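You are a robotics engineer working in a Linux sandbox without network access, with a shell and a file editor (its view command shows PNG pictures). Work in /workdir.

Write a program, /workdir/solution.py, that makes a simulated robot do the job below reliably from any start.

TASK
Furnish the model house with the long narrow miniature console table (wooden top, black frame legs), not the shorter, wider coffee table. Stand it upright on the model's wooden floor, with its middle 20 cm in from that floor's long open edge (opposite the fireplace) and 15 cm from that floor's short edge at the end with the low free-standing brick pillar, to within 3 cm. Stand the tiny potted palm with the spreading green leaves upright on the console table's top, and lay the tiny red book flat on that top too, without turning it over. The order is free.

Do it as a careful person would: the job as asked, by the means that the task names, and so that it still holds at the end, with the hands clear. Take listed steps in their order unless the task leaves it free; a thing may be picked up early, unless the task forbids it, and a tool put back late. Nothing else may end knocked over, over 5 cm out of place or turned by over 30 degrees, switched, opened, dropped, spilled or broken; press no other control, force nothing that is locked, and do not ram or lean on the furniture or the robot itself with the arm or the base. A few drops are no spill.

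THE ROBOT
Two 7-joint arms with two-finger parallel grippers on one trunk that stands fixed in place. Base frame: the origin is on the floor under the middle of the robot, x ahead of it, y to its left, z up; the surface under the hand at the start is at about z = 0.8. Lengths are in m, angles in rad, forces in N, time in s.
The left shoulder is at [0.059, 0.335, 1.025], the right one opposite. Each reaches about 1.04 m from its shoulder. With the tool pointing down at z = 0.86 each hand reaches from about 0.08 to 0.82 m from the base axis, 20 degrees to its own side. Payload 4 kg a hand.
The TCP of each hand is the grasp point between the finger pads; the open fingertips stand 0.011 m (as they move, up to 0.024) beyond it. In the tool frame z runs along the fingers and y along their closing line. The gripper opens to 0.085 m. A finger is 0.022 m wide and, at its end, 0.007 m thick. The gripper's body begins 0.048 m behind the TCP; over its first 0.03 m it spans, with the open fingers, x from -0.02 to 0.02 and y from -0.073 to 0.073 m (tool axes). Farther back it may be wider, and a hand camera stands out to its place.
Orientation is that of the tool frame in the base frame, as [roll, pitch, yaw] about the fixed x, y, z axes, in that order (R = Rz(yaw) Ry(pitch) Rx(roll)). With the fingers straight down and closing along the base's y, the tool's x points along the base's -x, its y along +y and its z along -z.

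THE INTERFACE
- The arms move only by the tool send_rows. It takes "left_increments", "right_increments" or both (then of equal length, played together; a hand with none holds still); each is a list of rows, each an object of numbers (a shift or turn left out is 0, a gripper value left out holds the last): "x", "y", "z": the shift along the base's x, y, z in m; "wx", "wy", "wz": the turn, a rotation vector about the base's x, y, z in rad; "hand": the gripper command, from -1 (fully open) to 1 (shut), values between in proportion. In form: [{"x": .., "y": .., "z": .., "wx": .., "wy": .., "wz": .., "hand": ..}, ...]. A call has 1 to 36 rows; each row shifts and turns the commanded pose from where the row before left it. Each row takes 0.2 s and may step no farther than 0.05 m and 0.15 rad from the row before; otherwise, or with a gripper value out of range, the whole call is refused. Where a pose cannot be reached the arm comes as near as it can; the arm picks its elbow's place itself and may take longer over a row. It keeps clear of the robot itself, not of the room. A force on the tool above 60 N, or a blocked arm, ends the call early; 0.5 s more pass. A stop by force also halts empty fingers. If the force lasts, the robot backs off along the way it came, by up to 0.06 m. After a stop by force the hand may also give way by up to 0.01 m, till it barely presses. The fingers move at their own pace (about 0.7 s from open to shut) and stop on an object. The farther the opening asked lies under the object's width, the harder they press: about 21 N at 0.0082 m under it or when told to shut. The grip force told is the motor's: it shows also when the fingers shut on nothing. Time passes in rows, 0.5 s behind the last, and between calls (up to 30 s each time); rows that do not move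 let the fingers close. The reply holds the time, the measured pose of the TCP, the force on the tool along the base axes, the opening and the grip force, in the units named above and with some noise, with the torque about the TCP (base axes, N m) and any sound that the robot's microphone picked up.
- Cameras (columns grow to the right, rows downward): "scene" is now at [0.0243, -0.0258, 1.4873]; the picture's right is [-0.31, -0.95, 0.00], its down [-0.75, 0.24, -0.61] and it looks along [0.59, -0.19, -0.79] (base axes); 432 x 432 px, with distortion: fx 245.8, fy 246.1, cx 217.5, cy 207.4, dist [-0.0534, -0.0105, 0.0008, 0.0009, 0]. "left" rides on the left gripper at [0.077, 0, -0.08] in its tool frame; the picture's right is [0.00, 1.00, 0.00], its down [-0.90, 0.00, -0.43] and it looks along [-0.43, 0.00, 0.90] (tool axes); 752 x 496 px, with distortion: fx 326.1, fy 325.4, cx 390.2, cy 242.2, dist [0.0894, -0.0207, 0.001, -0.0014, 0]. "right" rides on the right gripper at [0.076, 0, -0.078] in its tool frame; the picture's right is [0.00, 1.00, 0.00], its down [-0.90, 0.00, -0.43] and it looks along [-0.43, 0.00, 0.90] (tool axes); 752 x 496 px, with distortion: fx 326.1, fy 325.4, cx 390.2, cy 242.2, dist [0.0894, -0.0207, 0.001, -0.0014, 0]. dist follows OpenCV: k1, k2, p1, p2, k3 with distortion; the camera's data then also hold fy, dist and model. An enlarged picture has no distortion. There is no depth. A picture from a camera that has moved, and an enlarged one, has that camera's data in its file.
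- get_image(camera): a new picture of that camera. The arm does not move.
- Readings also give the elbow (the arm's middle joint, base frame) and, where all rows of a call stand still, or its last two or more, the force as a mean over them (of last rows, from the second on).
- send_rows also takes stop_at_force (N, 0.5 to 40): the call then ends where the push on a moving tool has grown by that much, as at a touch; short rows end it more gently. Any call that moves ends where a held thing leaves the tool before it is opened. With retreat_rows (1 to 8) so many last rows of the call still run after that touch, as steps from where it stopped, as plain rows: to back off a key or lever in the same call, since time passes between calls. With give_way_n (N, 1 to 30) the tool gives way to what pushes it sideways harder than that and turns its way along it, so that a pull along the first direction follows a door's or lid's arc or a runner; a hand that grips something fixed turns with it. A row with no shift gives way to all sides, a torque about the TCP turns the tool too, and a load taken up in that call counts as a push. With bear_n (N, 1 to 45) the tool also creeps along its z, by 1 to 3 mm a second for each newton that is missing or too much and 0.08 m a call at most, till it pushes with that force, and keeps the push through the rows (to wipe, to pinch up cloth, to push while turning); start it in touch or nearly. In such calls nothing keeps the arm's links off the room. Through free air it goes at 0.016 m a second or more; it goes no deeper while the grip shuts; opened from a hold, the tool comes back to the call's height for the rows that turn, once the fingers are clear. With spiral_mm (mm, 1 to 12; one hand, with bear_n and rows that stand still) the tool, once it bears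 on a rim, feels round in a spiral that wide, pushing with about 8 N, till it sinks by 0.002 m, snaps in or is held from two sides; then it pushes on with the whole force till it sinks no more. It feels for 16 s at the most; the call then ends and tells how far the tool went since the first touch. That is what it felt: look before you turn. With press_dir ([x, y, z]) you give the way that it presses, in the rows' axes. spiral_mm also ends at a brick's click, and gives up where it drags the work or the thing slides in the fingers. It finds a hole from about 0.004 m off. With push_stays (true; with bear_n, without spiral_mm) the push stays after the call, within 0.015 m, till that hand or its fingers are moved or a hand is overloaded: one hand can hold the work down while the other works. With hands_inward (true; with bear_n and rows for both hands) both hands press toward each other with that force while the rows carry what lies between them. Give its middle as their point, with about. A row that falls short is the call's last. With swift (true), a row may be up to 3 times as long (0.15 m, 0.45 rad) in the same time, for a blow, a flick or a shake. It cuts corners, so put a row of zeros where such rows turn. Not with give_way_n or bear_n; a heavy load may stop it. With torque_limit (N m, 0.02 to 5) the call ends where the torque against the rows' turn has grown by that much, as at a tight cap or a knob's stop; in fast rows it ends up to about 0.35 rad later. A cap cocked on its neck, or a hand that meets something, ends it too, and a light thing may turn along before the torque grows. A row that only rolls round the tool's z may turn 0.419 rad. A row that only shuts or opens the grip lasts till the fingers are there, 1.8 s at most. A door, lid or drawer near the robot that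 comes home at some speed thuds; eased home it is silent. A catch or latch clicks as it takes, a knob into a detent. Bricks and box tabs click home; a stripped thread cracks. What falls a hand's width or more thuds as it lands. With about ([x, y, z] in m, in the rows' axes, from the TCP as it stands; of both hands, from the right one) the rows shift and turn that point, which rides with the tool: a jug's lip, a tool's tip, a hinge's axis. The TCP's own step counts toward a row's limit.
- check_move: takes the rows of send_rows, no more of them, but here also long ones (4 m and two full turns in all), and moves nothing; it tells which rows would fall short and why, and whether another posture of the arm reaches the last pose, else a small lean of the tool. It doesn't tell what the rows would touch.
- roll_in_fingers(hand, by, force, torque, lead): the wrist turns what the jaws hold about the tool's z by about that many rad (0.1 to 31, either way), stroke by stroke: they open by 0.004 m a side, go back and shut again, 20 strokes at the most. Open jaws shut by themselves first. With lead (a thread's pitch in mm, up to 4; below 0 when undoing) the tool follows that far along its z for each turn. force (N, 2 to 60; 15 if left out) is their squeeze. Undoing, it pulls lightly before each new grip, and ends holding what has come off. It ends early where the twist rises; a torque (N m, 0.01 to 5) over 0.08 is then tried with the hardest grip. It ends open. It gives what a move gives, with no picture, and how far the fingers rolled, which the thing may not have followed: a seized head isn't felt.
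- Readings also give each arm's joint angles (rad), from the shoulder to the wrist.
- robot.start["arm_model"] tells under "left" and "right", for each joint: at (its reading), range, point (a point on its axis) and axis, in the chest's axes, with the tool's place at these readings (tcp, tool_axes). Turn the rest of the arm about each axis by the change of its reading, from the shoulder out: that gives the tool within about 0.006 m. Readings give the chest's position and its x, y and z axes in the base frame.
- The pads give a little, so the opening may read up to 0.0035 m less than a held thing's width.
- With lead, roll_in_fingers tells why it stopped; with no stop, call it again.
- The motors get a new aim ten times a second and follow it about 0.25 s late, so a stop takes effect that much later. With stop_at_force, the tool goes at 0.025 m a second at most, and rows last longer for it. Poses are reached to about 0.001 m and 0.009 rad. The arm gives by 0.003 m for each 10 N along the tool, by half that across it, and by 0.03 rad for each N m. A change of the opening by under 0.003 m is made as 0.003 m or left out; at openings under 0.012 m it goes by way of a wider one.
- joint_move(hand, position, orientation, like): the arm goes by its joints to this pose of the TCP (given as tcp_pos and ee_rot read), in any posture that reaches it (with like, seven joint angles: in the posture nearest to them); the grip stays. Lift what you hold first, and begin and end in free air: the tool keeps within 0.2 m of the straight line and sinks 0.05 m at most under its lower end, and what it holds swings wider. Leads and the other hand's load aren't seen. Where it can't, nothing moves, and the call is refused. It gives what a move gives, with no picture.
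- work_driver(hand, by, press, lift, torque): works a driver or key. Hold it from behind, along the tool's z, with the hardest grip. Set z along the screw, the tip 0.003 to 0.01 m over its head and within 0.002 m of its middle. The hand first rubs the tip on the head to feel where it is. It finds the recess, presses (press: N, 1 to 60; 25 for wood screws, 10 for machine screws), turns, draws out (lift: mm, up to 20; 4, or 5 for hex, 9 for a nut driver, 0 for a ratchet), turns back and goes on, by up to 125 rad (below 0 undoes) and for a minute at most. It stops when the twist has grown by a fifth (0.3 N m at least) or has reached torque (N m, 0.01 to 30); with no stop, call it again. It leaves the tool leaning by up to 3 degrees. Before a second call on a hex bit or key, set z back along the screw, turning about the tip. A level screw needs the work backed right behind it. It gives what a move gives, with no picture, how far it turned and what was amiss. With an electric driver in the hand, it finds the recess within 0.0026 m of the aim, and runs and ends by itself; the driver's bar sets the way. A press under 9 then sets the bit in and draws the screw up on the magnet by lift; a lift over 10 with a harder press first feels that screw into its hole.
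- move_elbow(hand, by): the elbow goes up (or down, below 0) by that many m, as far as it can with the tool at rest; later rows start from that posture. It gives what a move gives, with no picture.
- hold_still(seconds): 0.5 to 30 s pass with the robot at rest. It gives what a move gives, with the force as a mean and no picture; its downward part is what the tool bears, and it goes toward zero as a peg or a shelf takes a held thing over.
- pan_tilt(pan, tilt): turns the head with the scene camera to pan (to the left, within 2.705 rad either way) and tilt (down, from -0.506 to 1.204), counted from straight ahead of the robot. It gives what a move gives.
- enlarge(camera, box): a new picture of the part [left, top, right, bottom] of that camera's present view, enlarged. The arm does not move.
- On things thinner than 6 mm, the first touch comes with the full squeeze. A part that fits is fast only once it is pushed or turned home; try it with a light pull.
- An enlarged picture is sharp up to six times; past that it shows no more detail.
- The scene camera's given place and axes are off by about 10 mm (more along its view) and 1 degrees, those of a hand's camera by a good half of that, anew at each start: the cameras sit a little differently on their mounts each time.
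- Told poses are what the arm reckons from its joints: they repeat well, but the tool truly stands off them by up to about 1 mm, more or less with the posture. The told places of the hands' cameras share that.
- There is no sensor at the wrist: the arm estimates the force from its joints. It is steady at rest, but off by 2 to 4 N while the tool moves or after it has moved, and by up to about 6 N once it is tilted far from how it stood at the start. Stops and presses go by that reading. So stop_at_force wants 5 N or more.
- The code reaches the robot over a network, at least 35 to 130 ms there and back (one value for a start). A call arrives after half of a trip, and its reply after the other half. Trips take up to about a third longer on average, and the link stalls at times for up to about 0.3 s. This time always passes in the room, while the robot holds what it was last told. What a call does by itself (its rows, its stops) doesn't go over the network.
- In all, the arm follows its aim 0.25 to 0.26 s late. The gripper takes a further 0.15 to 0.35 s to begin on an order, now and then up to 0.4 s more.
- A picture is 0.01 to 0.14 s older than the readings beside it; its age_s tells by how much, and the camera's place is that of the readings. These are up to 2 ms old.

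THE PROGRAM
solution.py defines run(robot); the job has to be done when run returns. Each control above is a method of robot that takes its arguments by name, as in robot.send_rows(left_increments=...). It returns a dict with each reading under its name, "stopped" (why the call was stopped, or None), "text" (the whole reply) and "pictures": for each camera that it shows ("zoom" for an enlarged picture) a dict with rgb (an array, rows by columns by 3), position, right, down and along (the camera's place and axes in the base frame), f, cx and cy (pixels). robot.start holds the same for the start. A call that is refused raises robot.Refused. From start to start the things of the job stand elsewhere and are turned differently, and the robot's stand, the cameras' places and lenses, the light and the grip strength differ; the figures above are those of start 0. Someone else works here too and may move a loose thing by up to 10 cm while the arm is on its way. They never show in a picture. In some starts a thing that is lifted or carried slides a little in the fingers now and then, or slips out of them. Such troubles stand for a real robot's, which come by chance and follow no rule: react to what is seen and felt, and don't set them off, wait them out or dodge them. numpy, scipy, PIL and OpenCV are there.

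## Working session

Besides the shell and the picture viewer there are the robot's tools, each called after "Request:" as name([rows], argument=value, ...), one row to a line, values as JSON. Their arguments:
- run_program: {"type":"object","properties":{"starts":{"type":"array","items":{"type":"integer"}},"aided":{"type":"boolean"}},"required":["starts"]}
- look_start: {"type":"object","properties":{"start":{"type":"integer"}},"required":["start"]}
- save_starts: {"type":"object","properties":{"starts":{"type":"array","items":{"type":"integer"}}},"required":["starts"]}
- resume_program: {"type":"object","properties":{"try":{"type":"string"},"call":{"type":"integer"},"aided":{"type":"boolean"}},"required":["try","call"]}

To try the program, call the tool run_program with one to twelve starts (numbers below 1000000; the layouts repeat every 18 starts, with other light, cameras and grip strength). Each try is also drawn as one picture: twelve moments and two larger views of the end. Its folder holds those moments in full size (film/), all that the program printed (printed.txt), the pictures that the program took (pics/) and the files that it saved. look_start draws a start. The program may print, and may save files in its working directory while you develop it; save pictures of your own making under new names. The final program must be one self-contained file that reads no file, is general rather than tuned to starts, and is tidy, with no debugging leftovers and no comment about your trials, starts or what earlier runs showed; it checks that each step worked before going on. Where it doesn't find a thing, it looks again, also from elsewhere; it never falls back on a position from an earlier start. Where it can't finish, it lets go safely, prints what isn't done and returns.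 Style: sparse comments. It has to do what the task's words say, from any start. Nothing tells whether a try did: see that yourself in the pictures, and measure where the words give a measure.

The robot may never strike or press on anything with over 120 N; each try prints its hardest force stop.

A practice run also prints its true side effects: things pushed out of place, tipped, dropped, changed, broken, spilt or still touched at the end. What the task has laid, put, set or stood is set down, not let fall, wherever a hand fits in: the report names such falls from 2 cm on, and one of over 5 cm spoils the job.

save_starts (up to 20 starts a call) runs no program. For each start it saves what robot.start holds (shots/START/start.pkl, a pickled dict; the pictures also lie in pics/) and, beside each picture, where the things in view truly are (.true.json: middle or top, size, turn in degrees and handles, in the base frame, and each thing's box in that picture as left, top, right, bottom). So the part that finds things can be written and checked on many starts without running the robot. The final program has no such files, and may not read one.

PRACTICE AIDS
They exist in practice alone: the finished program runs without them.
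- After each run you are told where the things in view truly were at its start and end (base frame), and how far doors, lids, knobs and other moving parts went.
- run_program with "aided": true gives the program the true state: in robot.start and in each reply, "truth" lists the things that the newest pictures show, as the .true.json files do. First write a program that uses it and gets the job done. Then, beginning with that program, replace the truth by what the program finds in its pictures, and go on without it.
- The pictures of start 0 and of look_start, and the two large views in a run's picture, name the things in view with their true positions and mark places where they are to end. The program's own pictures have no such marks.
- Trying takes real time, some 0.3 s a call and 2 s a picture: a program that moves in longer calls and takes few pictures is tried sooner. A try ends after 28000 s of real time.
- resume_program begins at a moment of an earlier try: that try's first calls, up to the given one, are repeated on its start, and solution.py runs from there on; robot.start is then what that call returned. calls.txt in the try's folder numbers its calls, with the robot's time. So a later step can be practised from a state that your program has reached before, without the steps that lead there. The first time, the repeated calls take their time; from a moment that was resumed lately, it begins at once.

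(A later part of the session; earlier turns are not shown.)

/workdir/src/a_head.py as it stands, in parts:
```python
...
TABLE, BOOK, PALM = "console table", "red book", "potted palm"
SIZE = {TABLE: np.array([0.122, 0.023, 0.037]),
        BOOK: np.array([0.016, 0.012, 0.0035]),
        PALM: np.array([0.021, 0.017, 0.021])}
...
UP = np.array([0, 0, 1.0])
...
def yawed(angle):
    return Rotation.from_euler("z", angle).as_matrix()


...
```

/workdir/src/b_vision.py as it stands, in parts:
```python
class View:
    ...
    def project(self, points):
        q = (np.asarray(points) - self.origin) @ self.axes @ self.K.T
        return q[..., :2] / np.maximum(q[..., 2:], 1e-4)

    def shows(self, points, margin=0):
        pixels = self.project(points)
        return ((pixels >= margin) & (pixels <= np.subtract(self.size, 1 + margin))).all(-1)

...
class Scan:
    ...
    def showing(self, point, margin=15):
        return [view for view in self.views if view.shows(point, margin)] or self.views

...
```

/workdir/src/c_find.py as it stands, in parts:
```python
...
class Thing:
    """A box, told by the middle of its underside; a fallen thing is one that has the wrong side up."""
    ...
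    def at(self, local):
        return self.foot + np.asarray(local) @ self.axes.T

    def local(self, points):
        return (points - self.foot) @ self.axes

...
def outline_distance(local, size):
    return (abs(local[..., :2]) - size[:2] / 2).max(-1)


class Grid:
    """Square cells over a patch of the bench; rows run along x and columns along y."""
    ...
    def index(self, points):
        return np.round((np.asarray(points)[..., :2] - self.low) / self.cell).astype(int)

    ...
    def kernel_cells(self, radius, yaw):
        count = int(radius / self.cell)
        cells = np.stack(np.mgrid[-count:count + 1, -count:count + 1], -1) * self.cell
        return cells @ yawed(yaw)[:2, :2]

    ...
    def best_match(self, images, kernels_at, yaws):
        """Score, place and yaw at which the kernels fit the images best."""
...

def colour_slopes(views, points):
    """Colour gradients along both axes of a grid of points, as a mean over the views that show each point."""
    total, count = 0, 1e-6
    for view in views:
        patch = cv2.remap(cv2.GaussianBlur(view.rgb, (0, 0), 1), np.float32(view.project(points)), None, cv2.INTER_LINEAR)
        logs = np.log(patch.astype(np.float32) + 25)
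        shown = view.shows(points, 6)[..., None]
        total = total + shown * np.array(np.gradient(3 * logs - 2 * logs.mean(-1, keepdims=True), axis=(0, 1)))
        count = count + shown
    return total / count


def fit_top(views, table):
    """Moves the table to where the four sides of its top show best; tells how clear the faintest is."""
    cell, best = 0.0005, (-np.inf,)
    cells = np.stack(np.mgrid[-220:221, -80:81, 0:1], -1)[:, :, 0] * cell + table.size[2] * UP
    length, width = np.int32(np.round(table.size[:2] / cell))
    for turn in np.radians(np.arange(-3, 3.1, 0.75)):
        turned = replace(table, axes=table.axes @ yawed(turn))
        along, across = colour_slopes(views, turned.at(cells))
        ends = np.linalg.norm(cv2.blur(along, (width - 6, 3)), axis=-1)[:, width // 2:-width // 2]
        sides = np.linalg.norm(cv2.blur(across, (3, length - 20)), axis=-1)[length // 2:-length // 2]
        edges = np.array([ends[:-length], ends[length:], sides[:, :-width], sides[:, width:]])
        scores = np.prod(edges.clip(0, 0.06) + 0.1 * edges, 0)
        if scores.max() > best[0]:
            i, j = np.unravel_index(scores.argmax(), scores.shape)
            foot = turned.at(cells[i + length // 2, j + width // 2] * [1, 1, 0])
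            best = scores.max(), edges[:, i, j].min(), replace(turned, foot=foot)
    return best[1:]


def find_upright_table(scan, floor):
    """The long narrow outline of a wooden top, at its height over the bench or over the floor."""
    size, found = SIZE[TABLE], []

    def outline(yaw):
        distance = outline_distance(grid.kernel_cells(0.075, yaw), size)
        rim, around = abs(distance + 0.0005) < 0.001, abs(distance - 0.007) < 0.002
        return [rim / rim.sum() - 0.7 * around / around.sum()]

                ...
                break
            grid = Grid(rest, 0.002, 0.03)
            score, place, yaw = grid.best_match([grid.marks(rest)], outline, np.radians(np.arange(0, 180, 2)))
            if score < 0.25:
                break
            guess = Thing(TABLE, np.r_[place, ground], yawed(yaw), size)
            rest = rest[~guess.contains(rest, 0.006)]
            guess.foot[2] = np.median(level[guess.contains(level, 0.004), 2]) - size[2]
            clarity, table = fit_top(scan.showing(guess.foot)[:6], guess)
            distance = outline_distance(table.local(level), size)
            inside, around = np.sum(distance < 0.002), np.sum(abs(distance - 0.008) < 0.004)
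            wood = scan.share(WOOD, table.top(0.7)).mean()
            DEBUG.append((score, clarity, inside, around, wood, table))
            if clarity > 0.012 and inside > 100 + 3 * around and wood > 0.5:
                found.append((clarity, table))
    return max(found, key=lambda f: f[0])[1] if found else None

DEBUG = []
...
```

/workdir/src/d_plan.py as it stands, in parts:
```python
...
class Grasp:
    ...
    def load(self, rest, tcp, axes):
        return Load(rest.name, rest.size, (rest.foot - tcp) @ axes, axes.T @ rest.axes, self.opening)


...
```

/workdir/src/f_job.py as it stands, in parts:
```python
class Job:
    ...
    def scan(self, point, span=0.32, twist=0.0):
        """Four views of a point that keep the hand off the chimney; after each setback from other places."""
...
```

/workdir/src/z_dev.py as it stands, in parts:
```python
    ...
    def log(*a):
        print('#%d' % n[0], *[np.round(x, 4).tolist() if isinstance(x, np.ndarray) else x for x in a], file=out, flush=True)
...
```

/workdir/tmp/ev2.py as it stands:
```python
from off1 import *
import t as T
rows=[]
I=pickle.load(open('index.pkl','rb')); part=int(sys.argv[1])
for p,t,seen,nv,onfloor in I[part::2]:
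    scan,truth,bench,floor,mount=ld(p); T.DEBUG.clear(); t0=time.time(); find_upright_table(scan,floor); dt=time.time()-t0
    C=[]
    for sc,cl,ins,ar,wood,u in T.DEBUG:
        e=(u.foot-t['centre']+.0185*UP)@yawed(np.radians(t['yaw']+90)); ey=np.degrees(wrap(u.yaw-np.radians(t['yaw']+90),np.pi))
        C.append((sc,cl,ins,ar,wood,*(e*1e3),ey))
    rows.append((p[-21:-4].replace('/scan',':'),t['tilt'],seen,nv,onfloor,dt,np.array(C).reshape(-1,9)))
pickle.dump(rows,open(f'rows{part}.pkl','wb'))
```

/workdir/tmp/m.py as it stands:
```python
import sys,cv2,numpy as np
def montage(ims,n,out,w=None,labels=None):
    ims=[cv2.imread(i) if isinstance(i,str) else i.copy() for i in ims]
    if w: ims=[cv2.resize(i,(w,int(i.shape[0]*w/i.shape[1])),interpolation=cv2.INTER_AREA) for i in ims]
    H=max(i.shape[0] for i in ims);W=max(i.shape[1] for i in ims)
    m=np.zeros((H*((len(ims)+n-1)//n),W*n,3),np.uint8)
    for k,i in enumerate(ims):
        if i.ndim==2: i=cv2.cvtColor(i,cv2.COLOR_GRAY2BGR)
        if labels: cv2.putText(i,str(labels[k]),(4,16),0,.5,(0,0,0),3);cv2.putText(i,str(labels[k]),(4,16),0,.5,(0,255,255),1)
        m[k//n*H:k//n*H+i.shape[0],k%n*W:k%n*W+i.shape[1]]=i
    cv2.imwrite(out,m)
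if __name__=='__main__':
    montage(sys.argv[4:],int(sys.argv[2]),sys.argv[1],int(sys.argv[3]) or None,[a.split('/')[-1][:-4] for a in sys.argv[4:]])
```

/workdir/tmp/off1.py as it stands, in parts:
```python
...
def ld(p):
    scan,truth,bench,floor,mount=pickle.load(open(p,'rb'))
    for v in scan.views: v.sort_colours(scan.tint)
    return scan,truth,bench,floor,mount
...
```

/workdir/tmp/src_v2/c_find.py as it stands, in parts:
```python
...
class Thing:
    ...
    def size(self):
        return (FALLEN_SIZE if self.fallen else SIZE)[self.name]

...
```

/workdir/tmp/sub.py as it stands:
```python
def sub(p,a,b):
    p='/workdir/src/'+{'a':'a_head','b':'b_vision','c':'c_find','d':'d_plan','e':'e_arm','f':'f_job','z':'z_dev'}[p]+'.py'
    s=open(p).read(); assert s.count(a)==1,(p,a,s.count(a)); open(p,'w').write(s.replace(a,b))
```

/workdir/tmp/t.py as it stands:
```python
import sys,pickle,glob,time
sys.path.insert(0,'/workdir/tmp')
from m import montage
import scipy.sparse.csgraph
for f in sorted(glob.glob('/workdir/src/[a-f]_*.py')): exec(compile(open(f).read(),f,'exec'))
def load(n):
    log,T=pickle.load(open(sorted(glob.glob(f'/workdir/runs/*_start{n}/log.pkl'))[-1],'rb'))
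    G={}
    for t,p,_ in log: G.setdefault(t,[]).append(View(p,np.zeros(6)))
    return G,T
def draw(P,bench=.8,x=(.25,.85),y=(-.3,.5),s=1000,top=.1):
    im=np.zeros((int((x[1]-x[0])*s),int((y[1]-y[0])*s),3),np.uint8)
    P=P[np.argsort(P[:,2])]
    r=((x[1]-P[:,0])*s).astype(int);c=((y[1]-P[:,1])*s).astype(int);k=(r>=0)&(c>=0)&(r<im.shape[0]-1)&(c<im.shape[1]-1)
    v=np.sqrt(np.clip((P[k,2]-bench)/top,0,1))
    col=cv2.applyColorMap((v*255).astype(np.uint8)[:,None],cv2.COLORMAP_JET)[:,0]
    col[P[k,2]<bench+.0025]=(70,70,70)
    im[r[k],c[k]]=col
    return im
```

```bash
cd /workdir/tmp && cat > e1.py <<'EOF'
from sub import sub
sub('c', '''def fit_top(views, table):
    """Moves the table to where the four sides of its top show best; tells how clear the faintest is."""
    cell, best = 0.0005, (-np.inf,)
    cells = np.stack(np.mgrid[-220:221, -80:81, 0:1], -1)[:, :, 0] * cell + table.size[2] * UP
    length, width = np.int32(np.round(table.size[:2] / cell))
    for turn in np.radians(np.arange(-3, 3.1, 0.75)):
        turned = replace(table, axes=table.axes @ yawed(turn))
        along, across = colour_slopes(views, turned.at(cells))
        ends = np.linalg.norm(cv2.blur(along, (width - 6, 3)), axis=-1)[:, width // 2:-width // 2]
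        sides = np.linalg.norm(cv2.blur(across, (3, length - 20)), axis=-1)[length // 2:-length // 2]
        edges = np.array([ends[:-length], ends[length:], sides[:, :-width], sides[:, width:]])
        scores = np.prod(edges.clip(0, 0.06) + 0.1 * edges, 0)
        if scores.max() > best[0]:
            i, j = np.unravel_index(scores.argmax(), scores.shape)
            foot = turned.at(cells[i + length // 2, j + width // 2] * [1, 1, 0])
            best = scores.max(), edges[:, i, j].min(), replace(turned, foot=foot)
    return best[1:]
''', '''def fit_top(views, points, table):
    """Moves the table to where its top holds the points and its four sides show; tells how clear the faintest is."""
    cell, best = 0.0005, (-np.inf,)
    cells = np.stack(np.mgrid[-220:221, -80:81, 0:1], -1)[:, :, 0] * cell + table.size[2] * UP
    length, width = np.int32(np.round(table.size[:2] / cell))
    inner = np.s_[length // 2:-length // 2, width // 2:-width // 2]
    for turn in np.radians(np.arange(-3, 3.1, 0.75)):
        turned = replace(table, axes=table.axes @ yawed(turn))
        along, across = colour_slopes(views, turned.at(cells))
        ends = np.linalg.norm(cv2.blur(along, (width - 6, 3)), axis=-1)[:, inner[1]]
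        sides = np.linalg.norm(cv2.blur(across, (3, length - 20)), axis=-1)[inner[0]]
        edges = np.array([ends[:-length], ends[length:], sides[:, :-width], sides[:, width:]])
        counts = np.histogram2d(*turned.local(points).T[:2], cells.shape[:2], cells[[0, -1], [0, -1], :2].T)[0]
        held = ndimage.uniform_filter(counts, (length + 5, width + 5))[inner]
        scores = np.prod(edges.clip(0, 0.03) + 0.1 * edges, 0) * held ** 30
        if scores.max() > best[0]:
            i, j = np.unravel_index(scores.argmax(), scores.shape)
            foot = turned.at(cells[inner][i, j] * [1, 1, 0])
            best = scores.max(), edges[:, i, j].min(), replace(turned, foot=foot)
    return best[1:]
''')
sub('c','fit_top(scan.showing(guess.foot)[:6], guess)','fit_top(scan.showing(guess.foot)[:6], level, guess)')
EOF
python3 e1.py && (python3 ev2.py 0 & python3 ev2.py 1; wait) && cat > ev3.py <<'EOF'
import pickle,numpy as np
R=pickle.load(open('rows0.pkl','rb'))+pickle.load(open('rows1.pkl','rb'))
np.set_printoptions(suppress=True,linewidth=160)
good={0:[],1:[]};bad=[];none=[];part=[]
for tag,tilt,seen,nv,onf,dt,C in R:
    ok=[c for c in C if tilt<5 and abs(c[5])<6 and abs(c[6])<4 and abs(c[8])<4]
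    near=[c for c in C if tilt<5 and abs(c[5])<100 and abs(c[6])<30 and abs(c[8])<8]
    if tilt<5 and seen>=3:
        if ok: good[int(onf)].append(ok[0])
        else: none.append((tag,[np.round(c,3).tolist() for c in near[:1]]))
    for c in C:
        if not any(c is o or (c==o).all() for o in ok) and c[4]>.5 and c[2]>100+2*c[3]: bad.append((tag,round(tilt),seen,np.round(c,3).tolist()))
print('time',np.mean([r[5] for r in R]))
for k in good:
    G=np.abs(good[k]); print(k,len(G)); print(np.percentile(G,[0,2,10,50,95,100],axis=0).round(3))
print('none',len(none),none[:8])
print('bad',len(bad))
for b in sorted(bad,key=lambda b:-b[3][0])[:25]: print(b)
EOF
python3 ev3.py
```

```text
time 0.702119001859351
0 72
[[   0.786    0.02  1165.       0.       0.989    0.019    0.       0.024    0.   ]
 [   0.814    0.024 1754.72     0.       0.998    0.043    0.009    0.03     0.   ]
 [   0.878    0.032 2104.       0.       1.       0.065    0.053    0.121    0.   ]
 [   0.966    0.073 3297.5      0.       1.       0.298    0.365    0.722    0.   ]
 [   0.997    0.186 4653.5     28.55     1.       1.024    1.161    1.516    0.5  ]
 [   1.       0.203 4936.     104.       1.       1.699    2.861    1.998    3.   ]]
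1 143
[[   0.364    0.005  355.       0.       0.854    0.005    0.003    0.002    0.   ]
 [   0.567    0.007  523.76     0.       0.858    0.01     0.011    0.022    0.   ]
 [   0.687    0.01  1018.8      0.       0.875    0.043    0.056    0.095    0.   ]
 [   0.846    0.02  2012.       0.       1.       0.29     0.43     0.448    0.25 ]
 [   0.951    0.035 3432.9      0.9      1.       1.327    1.506    1.306    1.   ]
 [   0.98     0.042 3734.       5.       1.       2.299    2.598    2.153    3.75 ]]
none 7 [('_start100:117', [[0.708, 0.01, 2030.0, 816.0, 0.998, -23.588, -1.223, -0.899, 2.5]]), ('_start106:038', [[0.7, 0.019, 788.0, 0.0, 1.0, -15.537, 0.838, 0.111, 0.0]]), ('_start113:152', [[0.812, 0.026, 2213.0, 23.0, 1.0, -15.792, 1.992, -0.393, 0.0]]), ('_start113:184', [[0.784, 0.025, 1858.0, 20.0, 0.896, -15.625, 1.771, -0.91, 0.0]]), ('_start109:154', [[0.816, 0.017, 1408.0, 19.0, 1.0, -18.728, 0.418, -0.495, -0.25]]), ('_start117:140', [[0.725, 0.021, 1846.0, 21.0, 1.0, -16.714, 0.123, -2.222, 0.0]]), ('_start120:462', [[0.719, 0.031, 1437.0, 17.0, 1.0, 18.249, -1.159, 0.308, -0.25]])]
bad 183
('_start109:154', 0, 4, [0.816, 0.017, 1408.0, 19.0, 1.0, -18.728, 0.418, -0.495, -0.25])
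('_start113:152', 0, 4, [0.812, 0.026, 2213.0, 23.0, 1.0, -15.792, 1.992, -0.393, 0.0])
('_start113:184', 0, 4, [0.784, 0.025, 1858.0, 20.0, 0.896, -15.625, 1.771, -0.91, 0.0])
('_start117:140', 0, 4, [0.725, 0.021, 1846.0, 21.0, 1.0, -16.714, 0.123, -2.222, 0.0])
('_start120:462', 0, 4, [0.719, 0.031, 1437.0, 17.0, 1.0, 18.249, -1.159, 0.308, -0.25])
('_start100:117', 0, 4, [0.708, 0.01, 2030.0, 816.0, 0.998, -23.588, -1.223, -0.899, 2.5])
('_start106:038', 0, 3, [0.7, 0.019, 788.0, 0.0, 1.0, -15.537, 0.838, 0.111, 0.0])
('_start106:117', 0, 0, [0.7, 0.009, 1877.0, 0.0, 0.995, 14.519, 0.622, 0.927, 0.0])
('_start109:085', 0, 0, [0.686, 0.008, 934.0, 0.0, 1.0, 22.851, -0.059, -0.822, -0.25])
('_start118:076', 0, 0, [0.673, 0.003, 1875.0, 0.0, 1.0, 12.219, 0.247, 0.46, -0.25])
('_start106:085', 0, 0, [0.657, 0.008, 2005.0, 0.0, 0.997, 14.553, 0.081, 0.784, 0.0])
('_start106:085', 0, 0, [0.657, 0.006, 1988.0, 0.0, 0.994, 14.332, 0.843, 0.264, 0.0])
('_start106:148', 0, 0, [0.621, 0.008, 1565.0, 0.0, 1.0, -18.123, 0.546, -0.563, 0.0])
('_start106:117', 0, 0, [0.614, 0.008, 1662.0, 0.0, 0.995, 13.985, 0.652, 0.791, 2.25])
('_start123:331', 0, 0, [0.559, 0.009, 867.0, 0.0, 1.0, 35.769, 1.57, -0.678, 1.0])
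('_start123:189', 90, 4, [0.554, 0.007, 1141.0, 94.0, 0.946, -6.833, 0.641, -7.031, 87.25])
('_start123:219', 90, 4, [0.55, 0.008, 1637.0, 18.0, 0.867, 16.438, -8.567, -6.323, 58.0])
('_start108:038', 49, 8, [0.549, 0.028, 1461.0, 6.0, 0.89, -1.137, -10.988, 0.04, -2.5])
('_start109:054', 0, 0, [0.543, 0.007, 446.0, 0.0, 0.998, 40.295, 0.018, -1.263, -0.75])
('_start108:124', 49, 8, [0.531, 0.035, 1317.0, 8.0, 0.917, -1.003, -10.772, -1.663, -2.5])
('_start123:274', 90, 4, [0.53, 0.01, 1808.0, 140.0, 0.818, 8.629, -3.486, -5.888, 62.5])
('_start123:261', 90, 4, [0.528, 0.008, 1545.0, 81.0, 0.854, 8.579, -3.908, -6.899, 62.5])
('_start123:211', 90, 4, [0.526, 0.009, 1825.0, 81.0, 0.818, 9.352, -4.535, -7.009, 58.0])
('_start108:184', 90, 4, [0.524, 0.006, 1738.0, 155.0, 0.825, 7.559, -0.007, -6.143, -87.25])
('_start123:232', 90, 4, [0.522, 0.009, 1611.0, 95.0, 0.806, 8.568, -3.925, -5.839, 58.25])
```

```bash
cd /workdir/tmp && cat > v3.py <<'EOF'
from off1 import *
import t as T
I=pickle.load(open('index.pkl','rb')); ims=[]
for tag in sys.argv[1:]:
    p,t,seen,nv,onf=[i for i in I if i[0][-21:-4].replace('/scan',':').endswith(tag)][0]
    scan,truth,bench,floor,mount=ld(p); T.DEBUG.clear(); find_upright_table(scan,floor)
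    tb=Thing(TABLE,np.array(t['centre'])-.0185*UP,yawed(np.radians(t['yaw']+90)),SIZE[TABLE])
    cells=np.stack(np.mgrid[-200:201,-60:61,0:1],-1)[:,:,0]*.0005+.037*UP
    row=[cv2.remap(v.rgb,np.float32(v.project(tb.at(cells))),None,cv2.INTER_LINEAR) for v in scan.views[:4]]
    m=np.mean(row,0).astype(np.uint8); m2=m.copy()
    L=tb.local(scan.points); L=L[(abs(L[:,2]-.037)<.003)&(abs(L[:,0])<.099)&(abs(L[:,1])<.029)]
    m2[(L[:,0]/.0005+200).astype(int),(L[:,1]/.0005+60).astype(int)]=(0,255,0)
    u=min([d[-1] for d in T.DEBUG],key=lambda u:np.linalg.norm(u.foot-tb.foot))
    q=tb.local(u.at(np.array([[-1,-1,0],[1,-1,0],[1,1,0],[-1,1,0]])*SIZE[TABLE]/2))
    cv2.polylines(m2,[np.int32(q[:,1::-1]/.0005+[60,200])],True,(255,0,0))
    ims.append(np.hstack(row+[m,m2]))
while len(ims)%2: ims.append(ims[0]*0)
cv2.imwrite('a.png',np.vstack([np.hstack(ims[i:i+2]) for i in range(0,len(ims),2)])[...,::-1])
EOF
python3 v3.py 109:154 113:152 117:140 120:462 100:117 106:038
```

```text
(no output)
```

View /workdir/tmp/a.png

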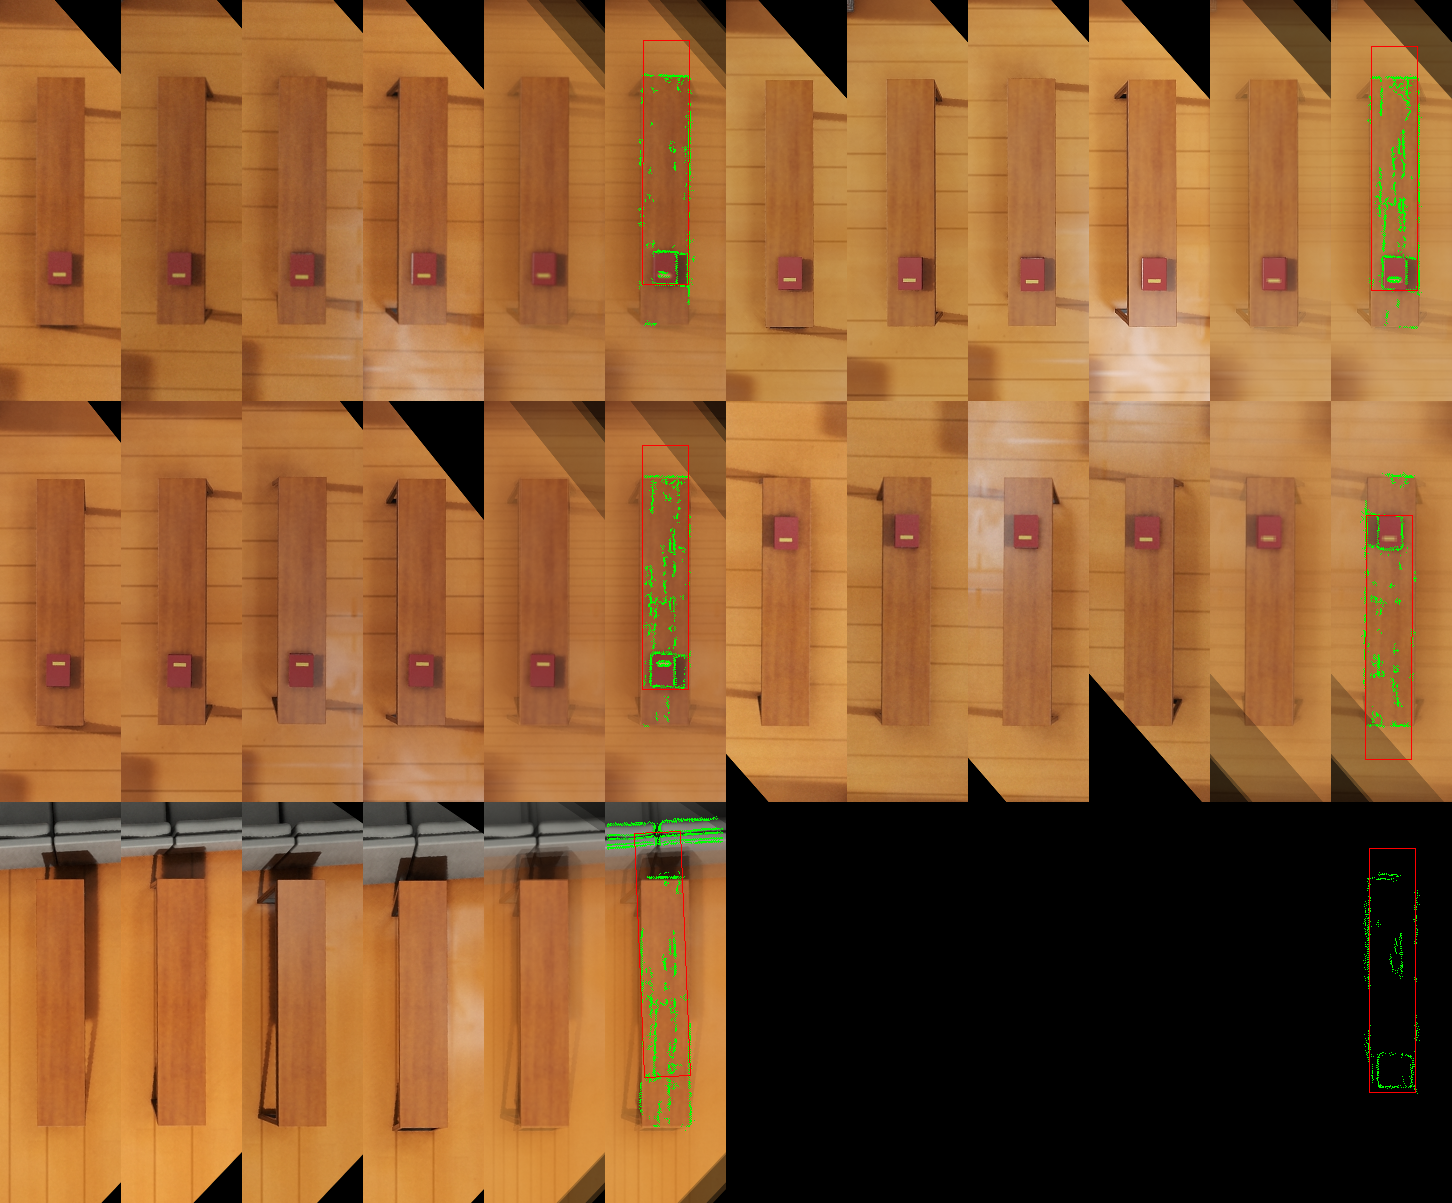

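```bash
cd /workdir/tmp && cat > e1.py <<'EOF'
import re
p='/workdir/src/c_find.py'; s=open(p).read()
a=s.index('def colour_slopes'); b=s.index('def find_upright_table')
s=s[:a]+'''def fit_top(views, table):
    """Moves the table to where its top stands out by its colour, and tells how clearly it does."""
    grid = Grid([table.foot], 0.0005, 0.11)
    cells = np.insert(grid.cells(), 2, table.foot[2] + table.size[2], -1)
    middle, unlike, count = outline_distance(table.local(cells), table.size) < -0.003, 0, 1e-6
    for view in views:
        patch = cv2.remap(cv2.GaussianBlur(view.rgb, (0, 0), 1), np.float32(view.project(cells)), None, cv2.INTER_LINEAR)
        logs, shown = np.log(patch.astype(np.float32) + 25), view.shows(cells, 3)
        logs = logs - np.median(logs[middle & shown], 0)
        difference = np.linalg.norm(3 * logs - 2 * logs.mean(-1, keepdims=True), axis=-1)
        unlike, count = unlike + shown * np.minimum(difference / SCALE, 1), count + shown

    def outline(yaw):
        local = grid.kernel_cells(0.068, yaw)
        distance = outline_distance(local, table.size)
        band = np.sign(distance) * (abs(distance) < 0.003) * (1 + 2 * (abs(local[..., 0]) > table.size[0] / 2 - 0.003))
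        return [np.where(band > 0, band / band[band > 0].sum(), band / -band[band < 0].sum())]

    score, place, yaw = grid.best_match([unlike / count], outline, table.yaw + np.radians(np.arange(-3, 3.1, 0.5)))
    return score, replace(table, foot=np.r_[place, table.foot[2]], axes=yawed(yaw))


SCALE = 0.4


'''+s[b:]
s=s.replace('fit_top(scan.showing(guess.foot)[:6], level, guess)','fit_top(scan.showing(guess.foot)[:6], guess)')
open(p,'w').write(s)
EOF
python3 e1.py && (python3 ev2.py 0 & python3 ev2.py 1; wait) 2>&1 | tail -5 && python3 ev3.py
```

```text
time 0.6211058691081115
0 72
[[   0.786    0.354 1164.       0.       0.99     0.016    0.004    0.024    0.   ]
 [   0.814    0.363 1694.8      0.       0.998    0.037    0.006    0.03     0.   ]
 [   0.878    0.401 2076.1      0.       1.       0.179    0.07     0.121    0.   ]
 [   0.966    0.518 3275.5      0.       1.       0.623    0.363    0.722    0.   ]
 [   0.997    0.595 4647.35    33.05     1.       1.229    0.928    1.516    0.5  ]
 [   1.       0.601 4893.     104.       1.       1.699    1.632    1.998    0.5  ]]
1 147
[[   0.364    0.172  347.       0.       0.854    0.037    0.004    0.002    0.   ]
 [   0.57     0.189  510.       0.       0.867    0.16     0.03     0.022    0.   ]
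 [   0.688    0.227  886.8      0.       0.879    0.321    0.073    0.11     0.   ]
 [   0.843    0.289 1885.       0.       1.       1.144    0.359    0.466    0.   ]
 [   0.951    0.369 3344.9     12.1      1.       2.731    0.98     1.317    1.   ]
 [   0.98     0.397 3639.     110.       1.       4.037    1.506    2.222    3.   ]]
none 3 [('_start121:262', [[0.75, 0.208, 618.0, 109.0, 0.91, -43.959, -0.556, -0.681, 0.0]]), ('_start102:199', [[0.777, 0.233, 1856.0, 0.0, 0.987, 21.561, -0.354, -0.035, 0.0]]), ('_start108:214', [[0.72, 0.24, 1266.0, 108.0, 1.0, -9.785, -0.916, 0.211, -0.5]])]
bad 60
('_start102:199', 0, 4, [0.777, 0.233, 1856.0, 0.0, 0.987, 21.561, -0.354, -0.035, 0.0])
('_start121:262', 0, 3, [0.75, 0.208, 618.0, 109.0, 0.91, -43.959, -0.556, -0.681, 0.0])
('_start108:214', 0, 4, [0.72, 0.24, 1266.0, 108.0, 1.0, -9.785, -0.916, 0.211, -0.5])
('_start109:131', 0, 0, [0.7, 0.225, 963.0, 0.0, 1.0, 21.698, 0.019, -0.902, -1.0])
('_start106:117', 0, 0, [0.7, 0.228, 1283.0, 247.0, 1.0, -35.481, 0.622, 0.927, 0.0])
('_start106:085', 0, 0, [0.657, 0.229, 1475.0, 209.0, 1.0, -35.447, 0.581, 0.784, 0.0])
('_start106:085', 0, 0, [0.657, 0.221, 1378.0, 263.0, 1.0, -35.168, 0.843, 0.264, 0.0])
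('_start109:114', 0, 1, [0.643, 0.206, 572.0, 0.0, 1.0, 7.924, -0.196, -0.675, 0.5])
('_start106:148', 0, 0, [0.621, 0.201, 1529.0, 39.0, 0.995, 13.377, 1.046, -0.563, 0.0])
('_start106:117', 0, 0, [0.614, 0.227, 1270.0, 143.0, 1.0, -35.546, 0.739, 0.791, 0.0])
('_start120:565', 0, 1, [0.594, 0.17, 1196.0, 0.0, 0.993, -14.966, -0.738, 0.038, 1.0])
('_start109:264', 0, 1, [0.593, 0.211, 470.0, 0.0, 0.996, 20.606, 0.711, -1.842, 0.5])
('_start108:038', 49, 8, [0.549, 0.162, 635.0, 122.0, 0.837, -0.378, -16.025, 0.04, -0.5])
('_start108:124', 49, 8, [0.531, 0.102, 761.0, 104.0, 0.894, -3.27, -15.558, -1.663, -0.5])
('_start108:124', 49, 8, [0.499, 0.172, 3358.0, 1059.0, 0.967, 143.8, 0.639, -5.236, 88.5])
('_start103:041', 0, 9, [0.493, 0.12, 2074.0, 688.0, 0.98, 124.889, -62.684, -0.836, -86.0])
('_start110:041', 0, 10, [0.491, 0.126, 2064.0, 425.0, 0.958, 143.325, -71.008, -1.409, -86.0])
('_start120:162', 0, 5, [0.489, 0.169, 1506.0, 510.0, 0.944, -150.952, 169.396, -13.839, -62.5])
('_start121:254', 0, 3, [0.485, 0.132, 2428.0, 906.0, 0.974, 38.54, -244.72, -14.62, -84.0])
('_start121:041', 0, 9, [0.484, 0.156, 2406.0, 786.0, 0.976, 125.25, -63.33, -1.855, -86.0])
('_start100:041', 0, 9, [0.482, 0.102, 1453.0, 535.0, 0.977, 118.684, -39.069, -1.977, -86.0])
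('_start107:041', 0, 8, [0.478, 0.088, 1635.0, 510.0, 0.981, 161.612, -73.496, 0.36, -86.5])
('_start108:041', 0, 9, [0.472, 0.179, 2465.0, 757.0, 0.962, 147.202, -52.359, -2.656, -86.0])
('_start111:182', 0, 0, [0.468, 0.094, 1312.0, 401.0, 0.999, 43.736, -244.854, -13.645, -83.5])
('_start109:160', 0, 2, [0.468, 0.167, 2173.0, 600.0, 0.978, 34.693, -244.977, -13.889, -85.0])
```

```bash
cd /workdir/tmp && cat > e1.py <<'EOF'
from sub import sub
sub('c','def fit_top(views, table):','def fit_top(views, points, table):')
sub('c','''        return [np.where(band > 0, band / band[band > 0].sum(), band / -band[band < 0].sum())]

    score, place, yaw = grid.best_match([unlike / count], outline, table.yaw + np.radians(np.arange(-3, 3.1, 0.5)))
''','''        return np.where(band > 0, band / band[band > 0].sum(), band / -band[band < 0].sum()), distance < 0.002

    marks = grid.marks(points[(abs(table.local(points)[:, :2]) < [0.1, 0.014]).all(1)])
    images = unlike / count, WEIGHT * marks / marks.sum()
    score, place, yaw = grid.best_match(images, outline, table.yaw + np.radians(np.arange(-3, 3.1, 0.5)))
''')
sub('c','SCALE = 0.4','SCALE, WEIGHT = 0.4, 0.4')
sub('c','fit_top(scan.showing(guess.foot)[:6], guess)','fit_top(scan.showing(guess.foot)[:6], level, guess)')
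EOF
python3 e1.py && (python3 ev2.py 0 & python3 ev2.py 1; wait) 2>&1 | tail -5 && python3 ev3.py
```

```text
time 0.7906014124552408
0 72
[[   0.786    0.744 1165.       0.       0.99     0.016    0.004    0.024    0.   ]
 [   0.814    0.75  1694.8      0.       0.998    0.037    0.006    0.03     0.   ]
 [   0.878    0.78  2101.3      0.       1.       0.123    0.067    0.121    0.   ]
 [   0.966    0.906 3286.5      0.       1.       0.565    0.363    0.722    0.   ]
 [   0.997    0.991 4647.35    33.05     1.       1.189    0.928    1.516    0.5  ]
 [   1.       1.    4893.     104.       1.       1.699    1.632    1.998    0.5  ]]
1 150
[[   0.364    0.544  355.       0.       0.861    0.049    0.004    0.002    0.   ]
 [   0.572    0.563  539.26     0.       0.868    0.142    0.021    0.022    0.   ]
 [   0.688    0.601  975.3      0.       0.873    0.312    0.07     0.108    0.   ]
 [   0.842    0.667 1907.       0.       1.       0.893    0.373    0.457    0.   ]
 [   0.951    0.751 3384.35     3.55     1.       2.331    1.034    1.315    0.5  ]
 [   0.98     0.775 3668.      28.       1.       4.037    1.992    2.222    3.   ]]
none 0 []
bad 152
('_start109:131', 0, 0, [0.7, 0.579, 1091.0, 0.0, 1.0, 21.689, -0.481, -0.902, -0.5])
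('_start106:117', 0, 0, [0.7, 0.608, 1877.0, 0.0, 0.994, 21.519, 0.622, 0.927, 0.0])
('_start106:085', 0, 0, [0.657, 0.594, 1996.0, 0.0, 1.0, 26.053, 0.581, 0.784, 0.0])
('_start106:085', 0, 0, [0.657, 0.598, 1988.0, 0.0, 0.997, 22.332, 0.843, 0.264, 0.0])
('_start109:114', 0, 1, [0.643, 0.593, 570.0, 0.0, 1.0, 8.424, -0.205, -0.675, -0.0])
('_start106:148', 0, 0, [0.621, 0.581, 1529.0, 39.0, 0.995, 13.377, 1.046, -0.563, 0.0])
('_start106:117', 0, 0, [0.614, 0.586, 1657.0, 0.0, 0.991, 27.454, 0.739, 0.791, 0.0])
('_start120:565', 0, 1, [0.594, 0.561, 1196.0, 0.0, 0.993, -14.966, -0.738, 0.038, 1.0])
('_start109:264', 0, 1, [0.593, 0.592, 476.0, 0.0, 1.0, 10.099, 0.395, -1.842, -0.0])
('_start123:189', 90, 4, [0.554, 0.433, 1054.0, 100.0, 0.909, -9.244, -1.861, -7.031, 85.0])
('_start123:219', 90, 4, [0.55, 0.434, 1641.0, 25.0, 0.858, 9.634, -1.738, -6.323, 60.0])
('_start108:038', 49, 8, [0.549, 0.442, 1482.0, 0.0, 0.911, -0.953, -8.398, 0.04, 2.0])
('_start108:124', 49, 8, [0.531, 0.413, 1217.0, 102.0, 0.921, 2.929, -14.304, -1.663, 0.0])
('_start123:274', 90, 4, [0.53, 0.403, 1706.0, 138.0, 0.837, 16.016, -8.536, -5.888, 59.5])
('_start123:261', 90, 4, [0.528, 0.423, 1485.0, 65.0, 0.86, 9.553, -2.043, -6.899, 60.0])
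('_start123:211', 90, 4, [0.526, 0.426, 1778.0, 55.0, 0.845, 16.17, -9.165, -7.009, 59.0])
('_start108:184', 90, 4, [0.524, 0.422, 1597.0, 163.0, 0.822, 9.318, -2.465, -6.143, -88.5])
('_start123:232', 90, 4, [0.522, 0.4, 1571.0, 100.0, 0.806, 9.356, -1.88, -5.839, 60.0])
('_start123:253', 90, 4, [0.522, 0.409, 1631.0, 100.0, 0.854, 17.636, -8.633, -6.237, 61.0])
('_start120:078', 49, 3, [0.521, 0.575, 1005.0, 0.0, 0.785, -0.822, -3.378, 0.348, 0.0])
('_start123:240', 90, 4, [0.52, 0.416, 1567.0, 107.0, 0.873, 9.393, -1.585, -6.488, 60.5])
('_start120:086', 49, 3, [0.515, 0.58, 953.0, 4.0, 0.922, -0.621, -8.41, 0.386, 3.0])
('_start108:146', 90, 4, [0.514, 0.423, 2161.0, 208.0, 0.903, -13.038, 11.817, -5.58, 59.5])
('_start123:282', 90, 4, [0.511, 0.409, 1667.0, 143.0, 0.866, 9.775, -2.064, -6.718, 59.5])
('_start108:078', 49, 4, [0.507, 0.567, 1118.0, 3.0, 0.812, -0.379, -4.471, -1.125, 0.0])
```

```bash
cd /workdir/tmp && cat > ev4.py <<'EOF'
import pickle,numpy as np
R=pickle.load(open('rows0.pkl','rb'))+pickle.load(open('rows1.pkl','rb'))
G=[];B=[]
for tag,tilt,seen,nv,onf,dt,C in R:
    for c in C:
        if tilt<5 and abs(c[5])<45 and abs(c[6])<4 and abs(c[8])<4:
            if seen>=3: G.append((c[0]+c[1],*c[:5]))
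        elif c[1]>.47: B.append((tag,round(tilt),seen,np.round(c,2).tolist()))
print(len(B)); 
for b in sorted(B,key=lambda b:-b[3][0]-b[3][1])[:22]: print(b)
print(np.round(sorted(G)[:12],2))
EOF
python3 ev4.py
```

```text
112
('_start120:178', 0, 3, [0.67, 0.57, 2213.0, 293.0, 0.02, 38.15, -102.29, 2.11, 24.0])
('_start110:140', 180, 2, [0.61, 0.57, 1962.0, 124.0, 0.0, -121.72, -320.18, 13.45, -7.0])
('_start121:115', 0, 4, [0.61, 0.52, 3102.0, 290.0, 0.12, 29.64, 81.12, 1.41, 3.0])
('_start121:216', 0, 4, [0.58, 0.53, 2206.0, 275.0, 0.0, 29.12, 93.45, 0.3, 3.0])
('_start123:274', 90, 4, [0.58, 0.53, 2892.0, 223.0, 0.14, -137.86, 52.31, 9.27, -80.0])
('_start120:078', 49, 3, [0.52, 0.58, 1005.0, 0.0, 0.78, -0.82, -3.38, 0.35, 0.0])
('_start123:070', 180, 0, [0.59, 0.51, 3537.0, 5.0, 0.0, -77.67, -394.18, 15.07, 8.0])
('_start120:086', 49, 3, [0.52, 0.58, 953.0, 4.0, 0.92, -0.62, -8.41, 0.39, 3.0])
('_start123:181', 90, 0, [0.58, 0.52, 3569.0, 75.0, 0.03, -216.23, 33.98, 9.27, -79.0])
('_start108:108', 180, 0, [0.57, 0.52, 3478.0, 313.0, 0.12, -17.7, -179.66, 1.56, 4.0])
('_start115:041', 0, 8, [0.61, 0.48, 1379.0, 2.0, 0.0, 100.19, 267.56, 15.51, 1.0])
('_start119:170', 0, 4, [0.6, 0.49, 3353.0, 139.0, 0.12, 32.31, 77.18, 2.0, 3.0])
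('_start108:078', 49, 4, [0.51, 0.57, 1118.0, 3.0, 0.81, -0.38, -4.47, -1.12, 0.0])
('_start123:153', 180, 3, [0.56, 0.52, 3419.0, 20.0, 0.0, -38.08, -151.59, 2.21, 24.0])
('_start123:211', 90, 4, [0.61, 0.47, 3253.0, 153.0, 0.12, -139.05, 52.55, 7.85, -80.0])
('_start109:062', 0, 4, [0.54, 0.53, 3295.0, 54.0, 0.11, 32.12, 80.42, 1.16, 2.0])
('_start119:078', 0, 4, [0.55, 0.51, 3712.0, 0.0, 0.0, 31.25, 89.9, 2.06, 3.0])
('_start121:049', 0, 0, [0.55, 0.51, 3896.0, 43.0, 0.0, 127.94, 275.07, 13.86, 1.0])
('_start123:453', 0, 4, [0.58, 0.48, 3282.0, 179.0, 0.13, -29.96, -79.29, 2.07, 3.0])
('_start122:279', 0, 0, [0.57, 0.48, 3189.0, 167.0, 0.12, 212.33, 254.25, 14.95, -17.0])
('_start123:331', 0, 0, [0.57, 0.48, 3523.0, 4.0, 0.0, 30.65, -165.13, 1.68, 9.0])
('_start109:358', 0, 2, [0.55, 0.49, 2191.0, 279.0, 0.0, 28.12, 96.03, 1.35, 2.5])
[[9.100e-01 3.600e-01 5.500e-01 3.550e+02 1.000e+00 8.800e-01]
 [1.100e+00 4.200e-01 6.800e-01 3.930e+02 0.000e+00 1.000e+00]
 [1.120e+00 5.700e-01 5.500e-01 9.050e+02 1.000e+00 8.700e-01]
 [1.180e+00 6.100e-01 5.800e-01 9.120e+02 0.000e+00 8.800e-01]
 [1.190e+00 5.400e-01 6.500e-01 5.030e+02 0.000e+00 8.800e-01]
 [1.190e+00 6.100e-01 5.800e-01 1.148e+03 3.000e+00 8.800e-01]
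 [1.200e+00 6.200e-01 5.700e-01 1.079e+03 0.000e+00 8.800e-01]
 [1.240e+00 6.200e-01 6.200e-01 9.810e+02 6.000e+00 1.000e+00]
 [1.270e+00 6.500e-01 6.200e-01 5.400e+02 0.000e+00 1.000e+00]
 [1.290e+00 7.100e-01 5.700e-01 1.322e+03 1.000e+00 8.700e-01]
 [1.290e+00 7.200e-01 5.700e-01 1.195e+03 0.000e+00 8.700e-01]
 [1.310e+00 6.800e-01 6.300e-01 1.282e+03 0.000e+00 1.000e+00]]
```

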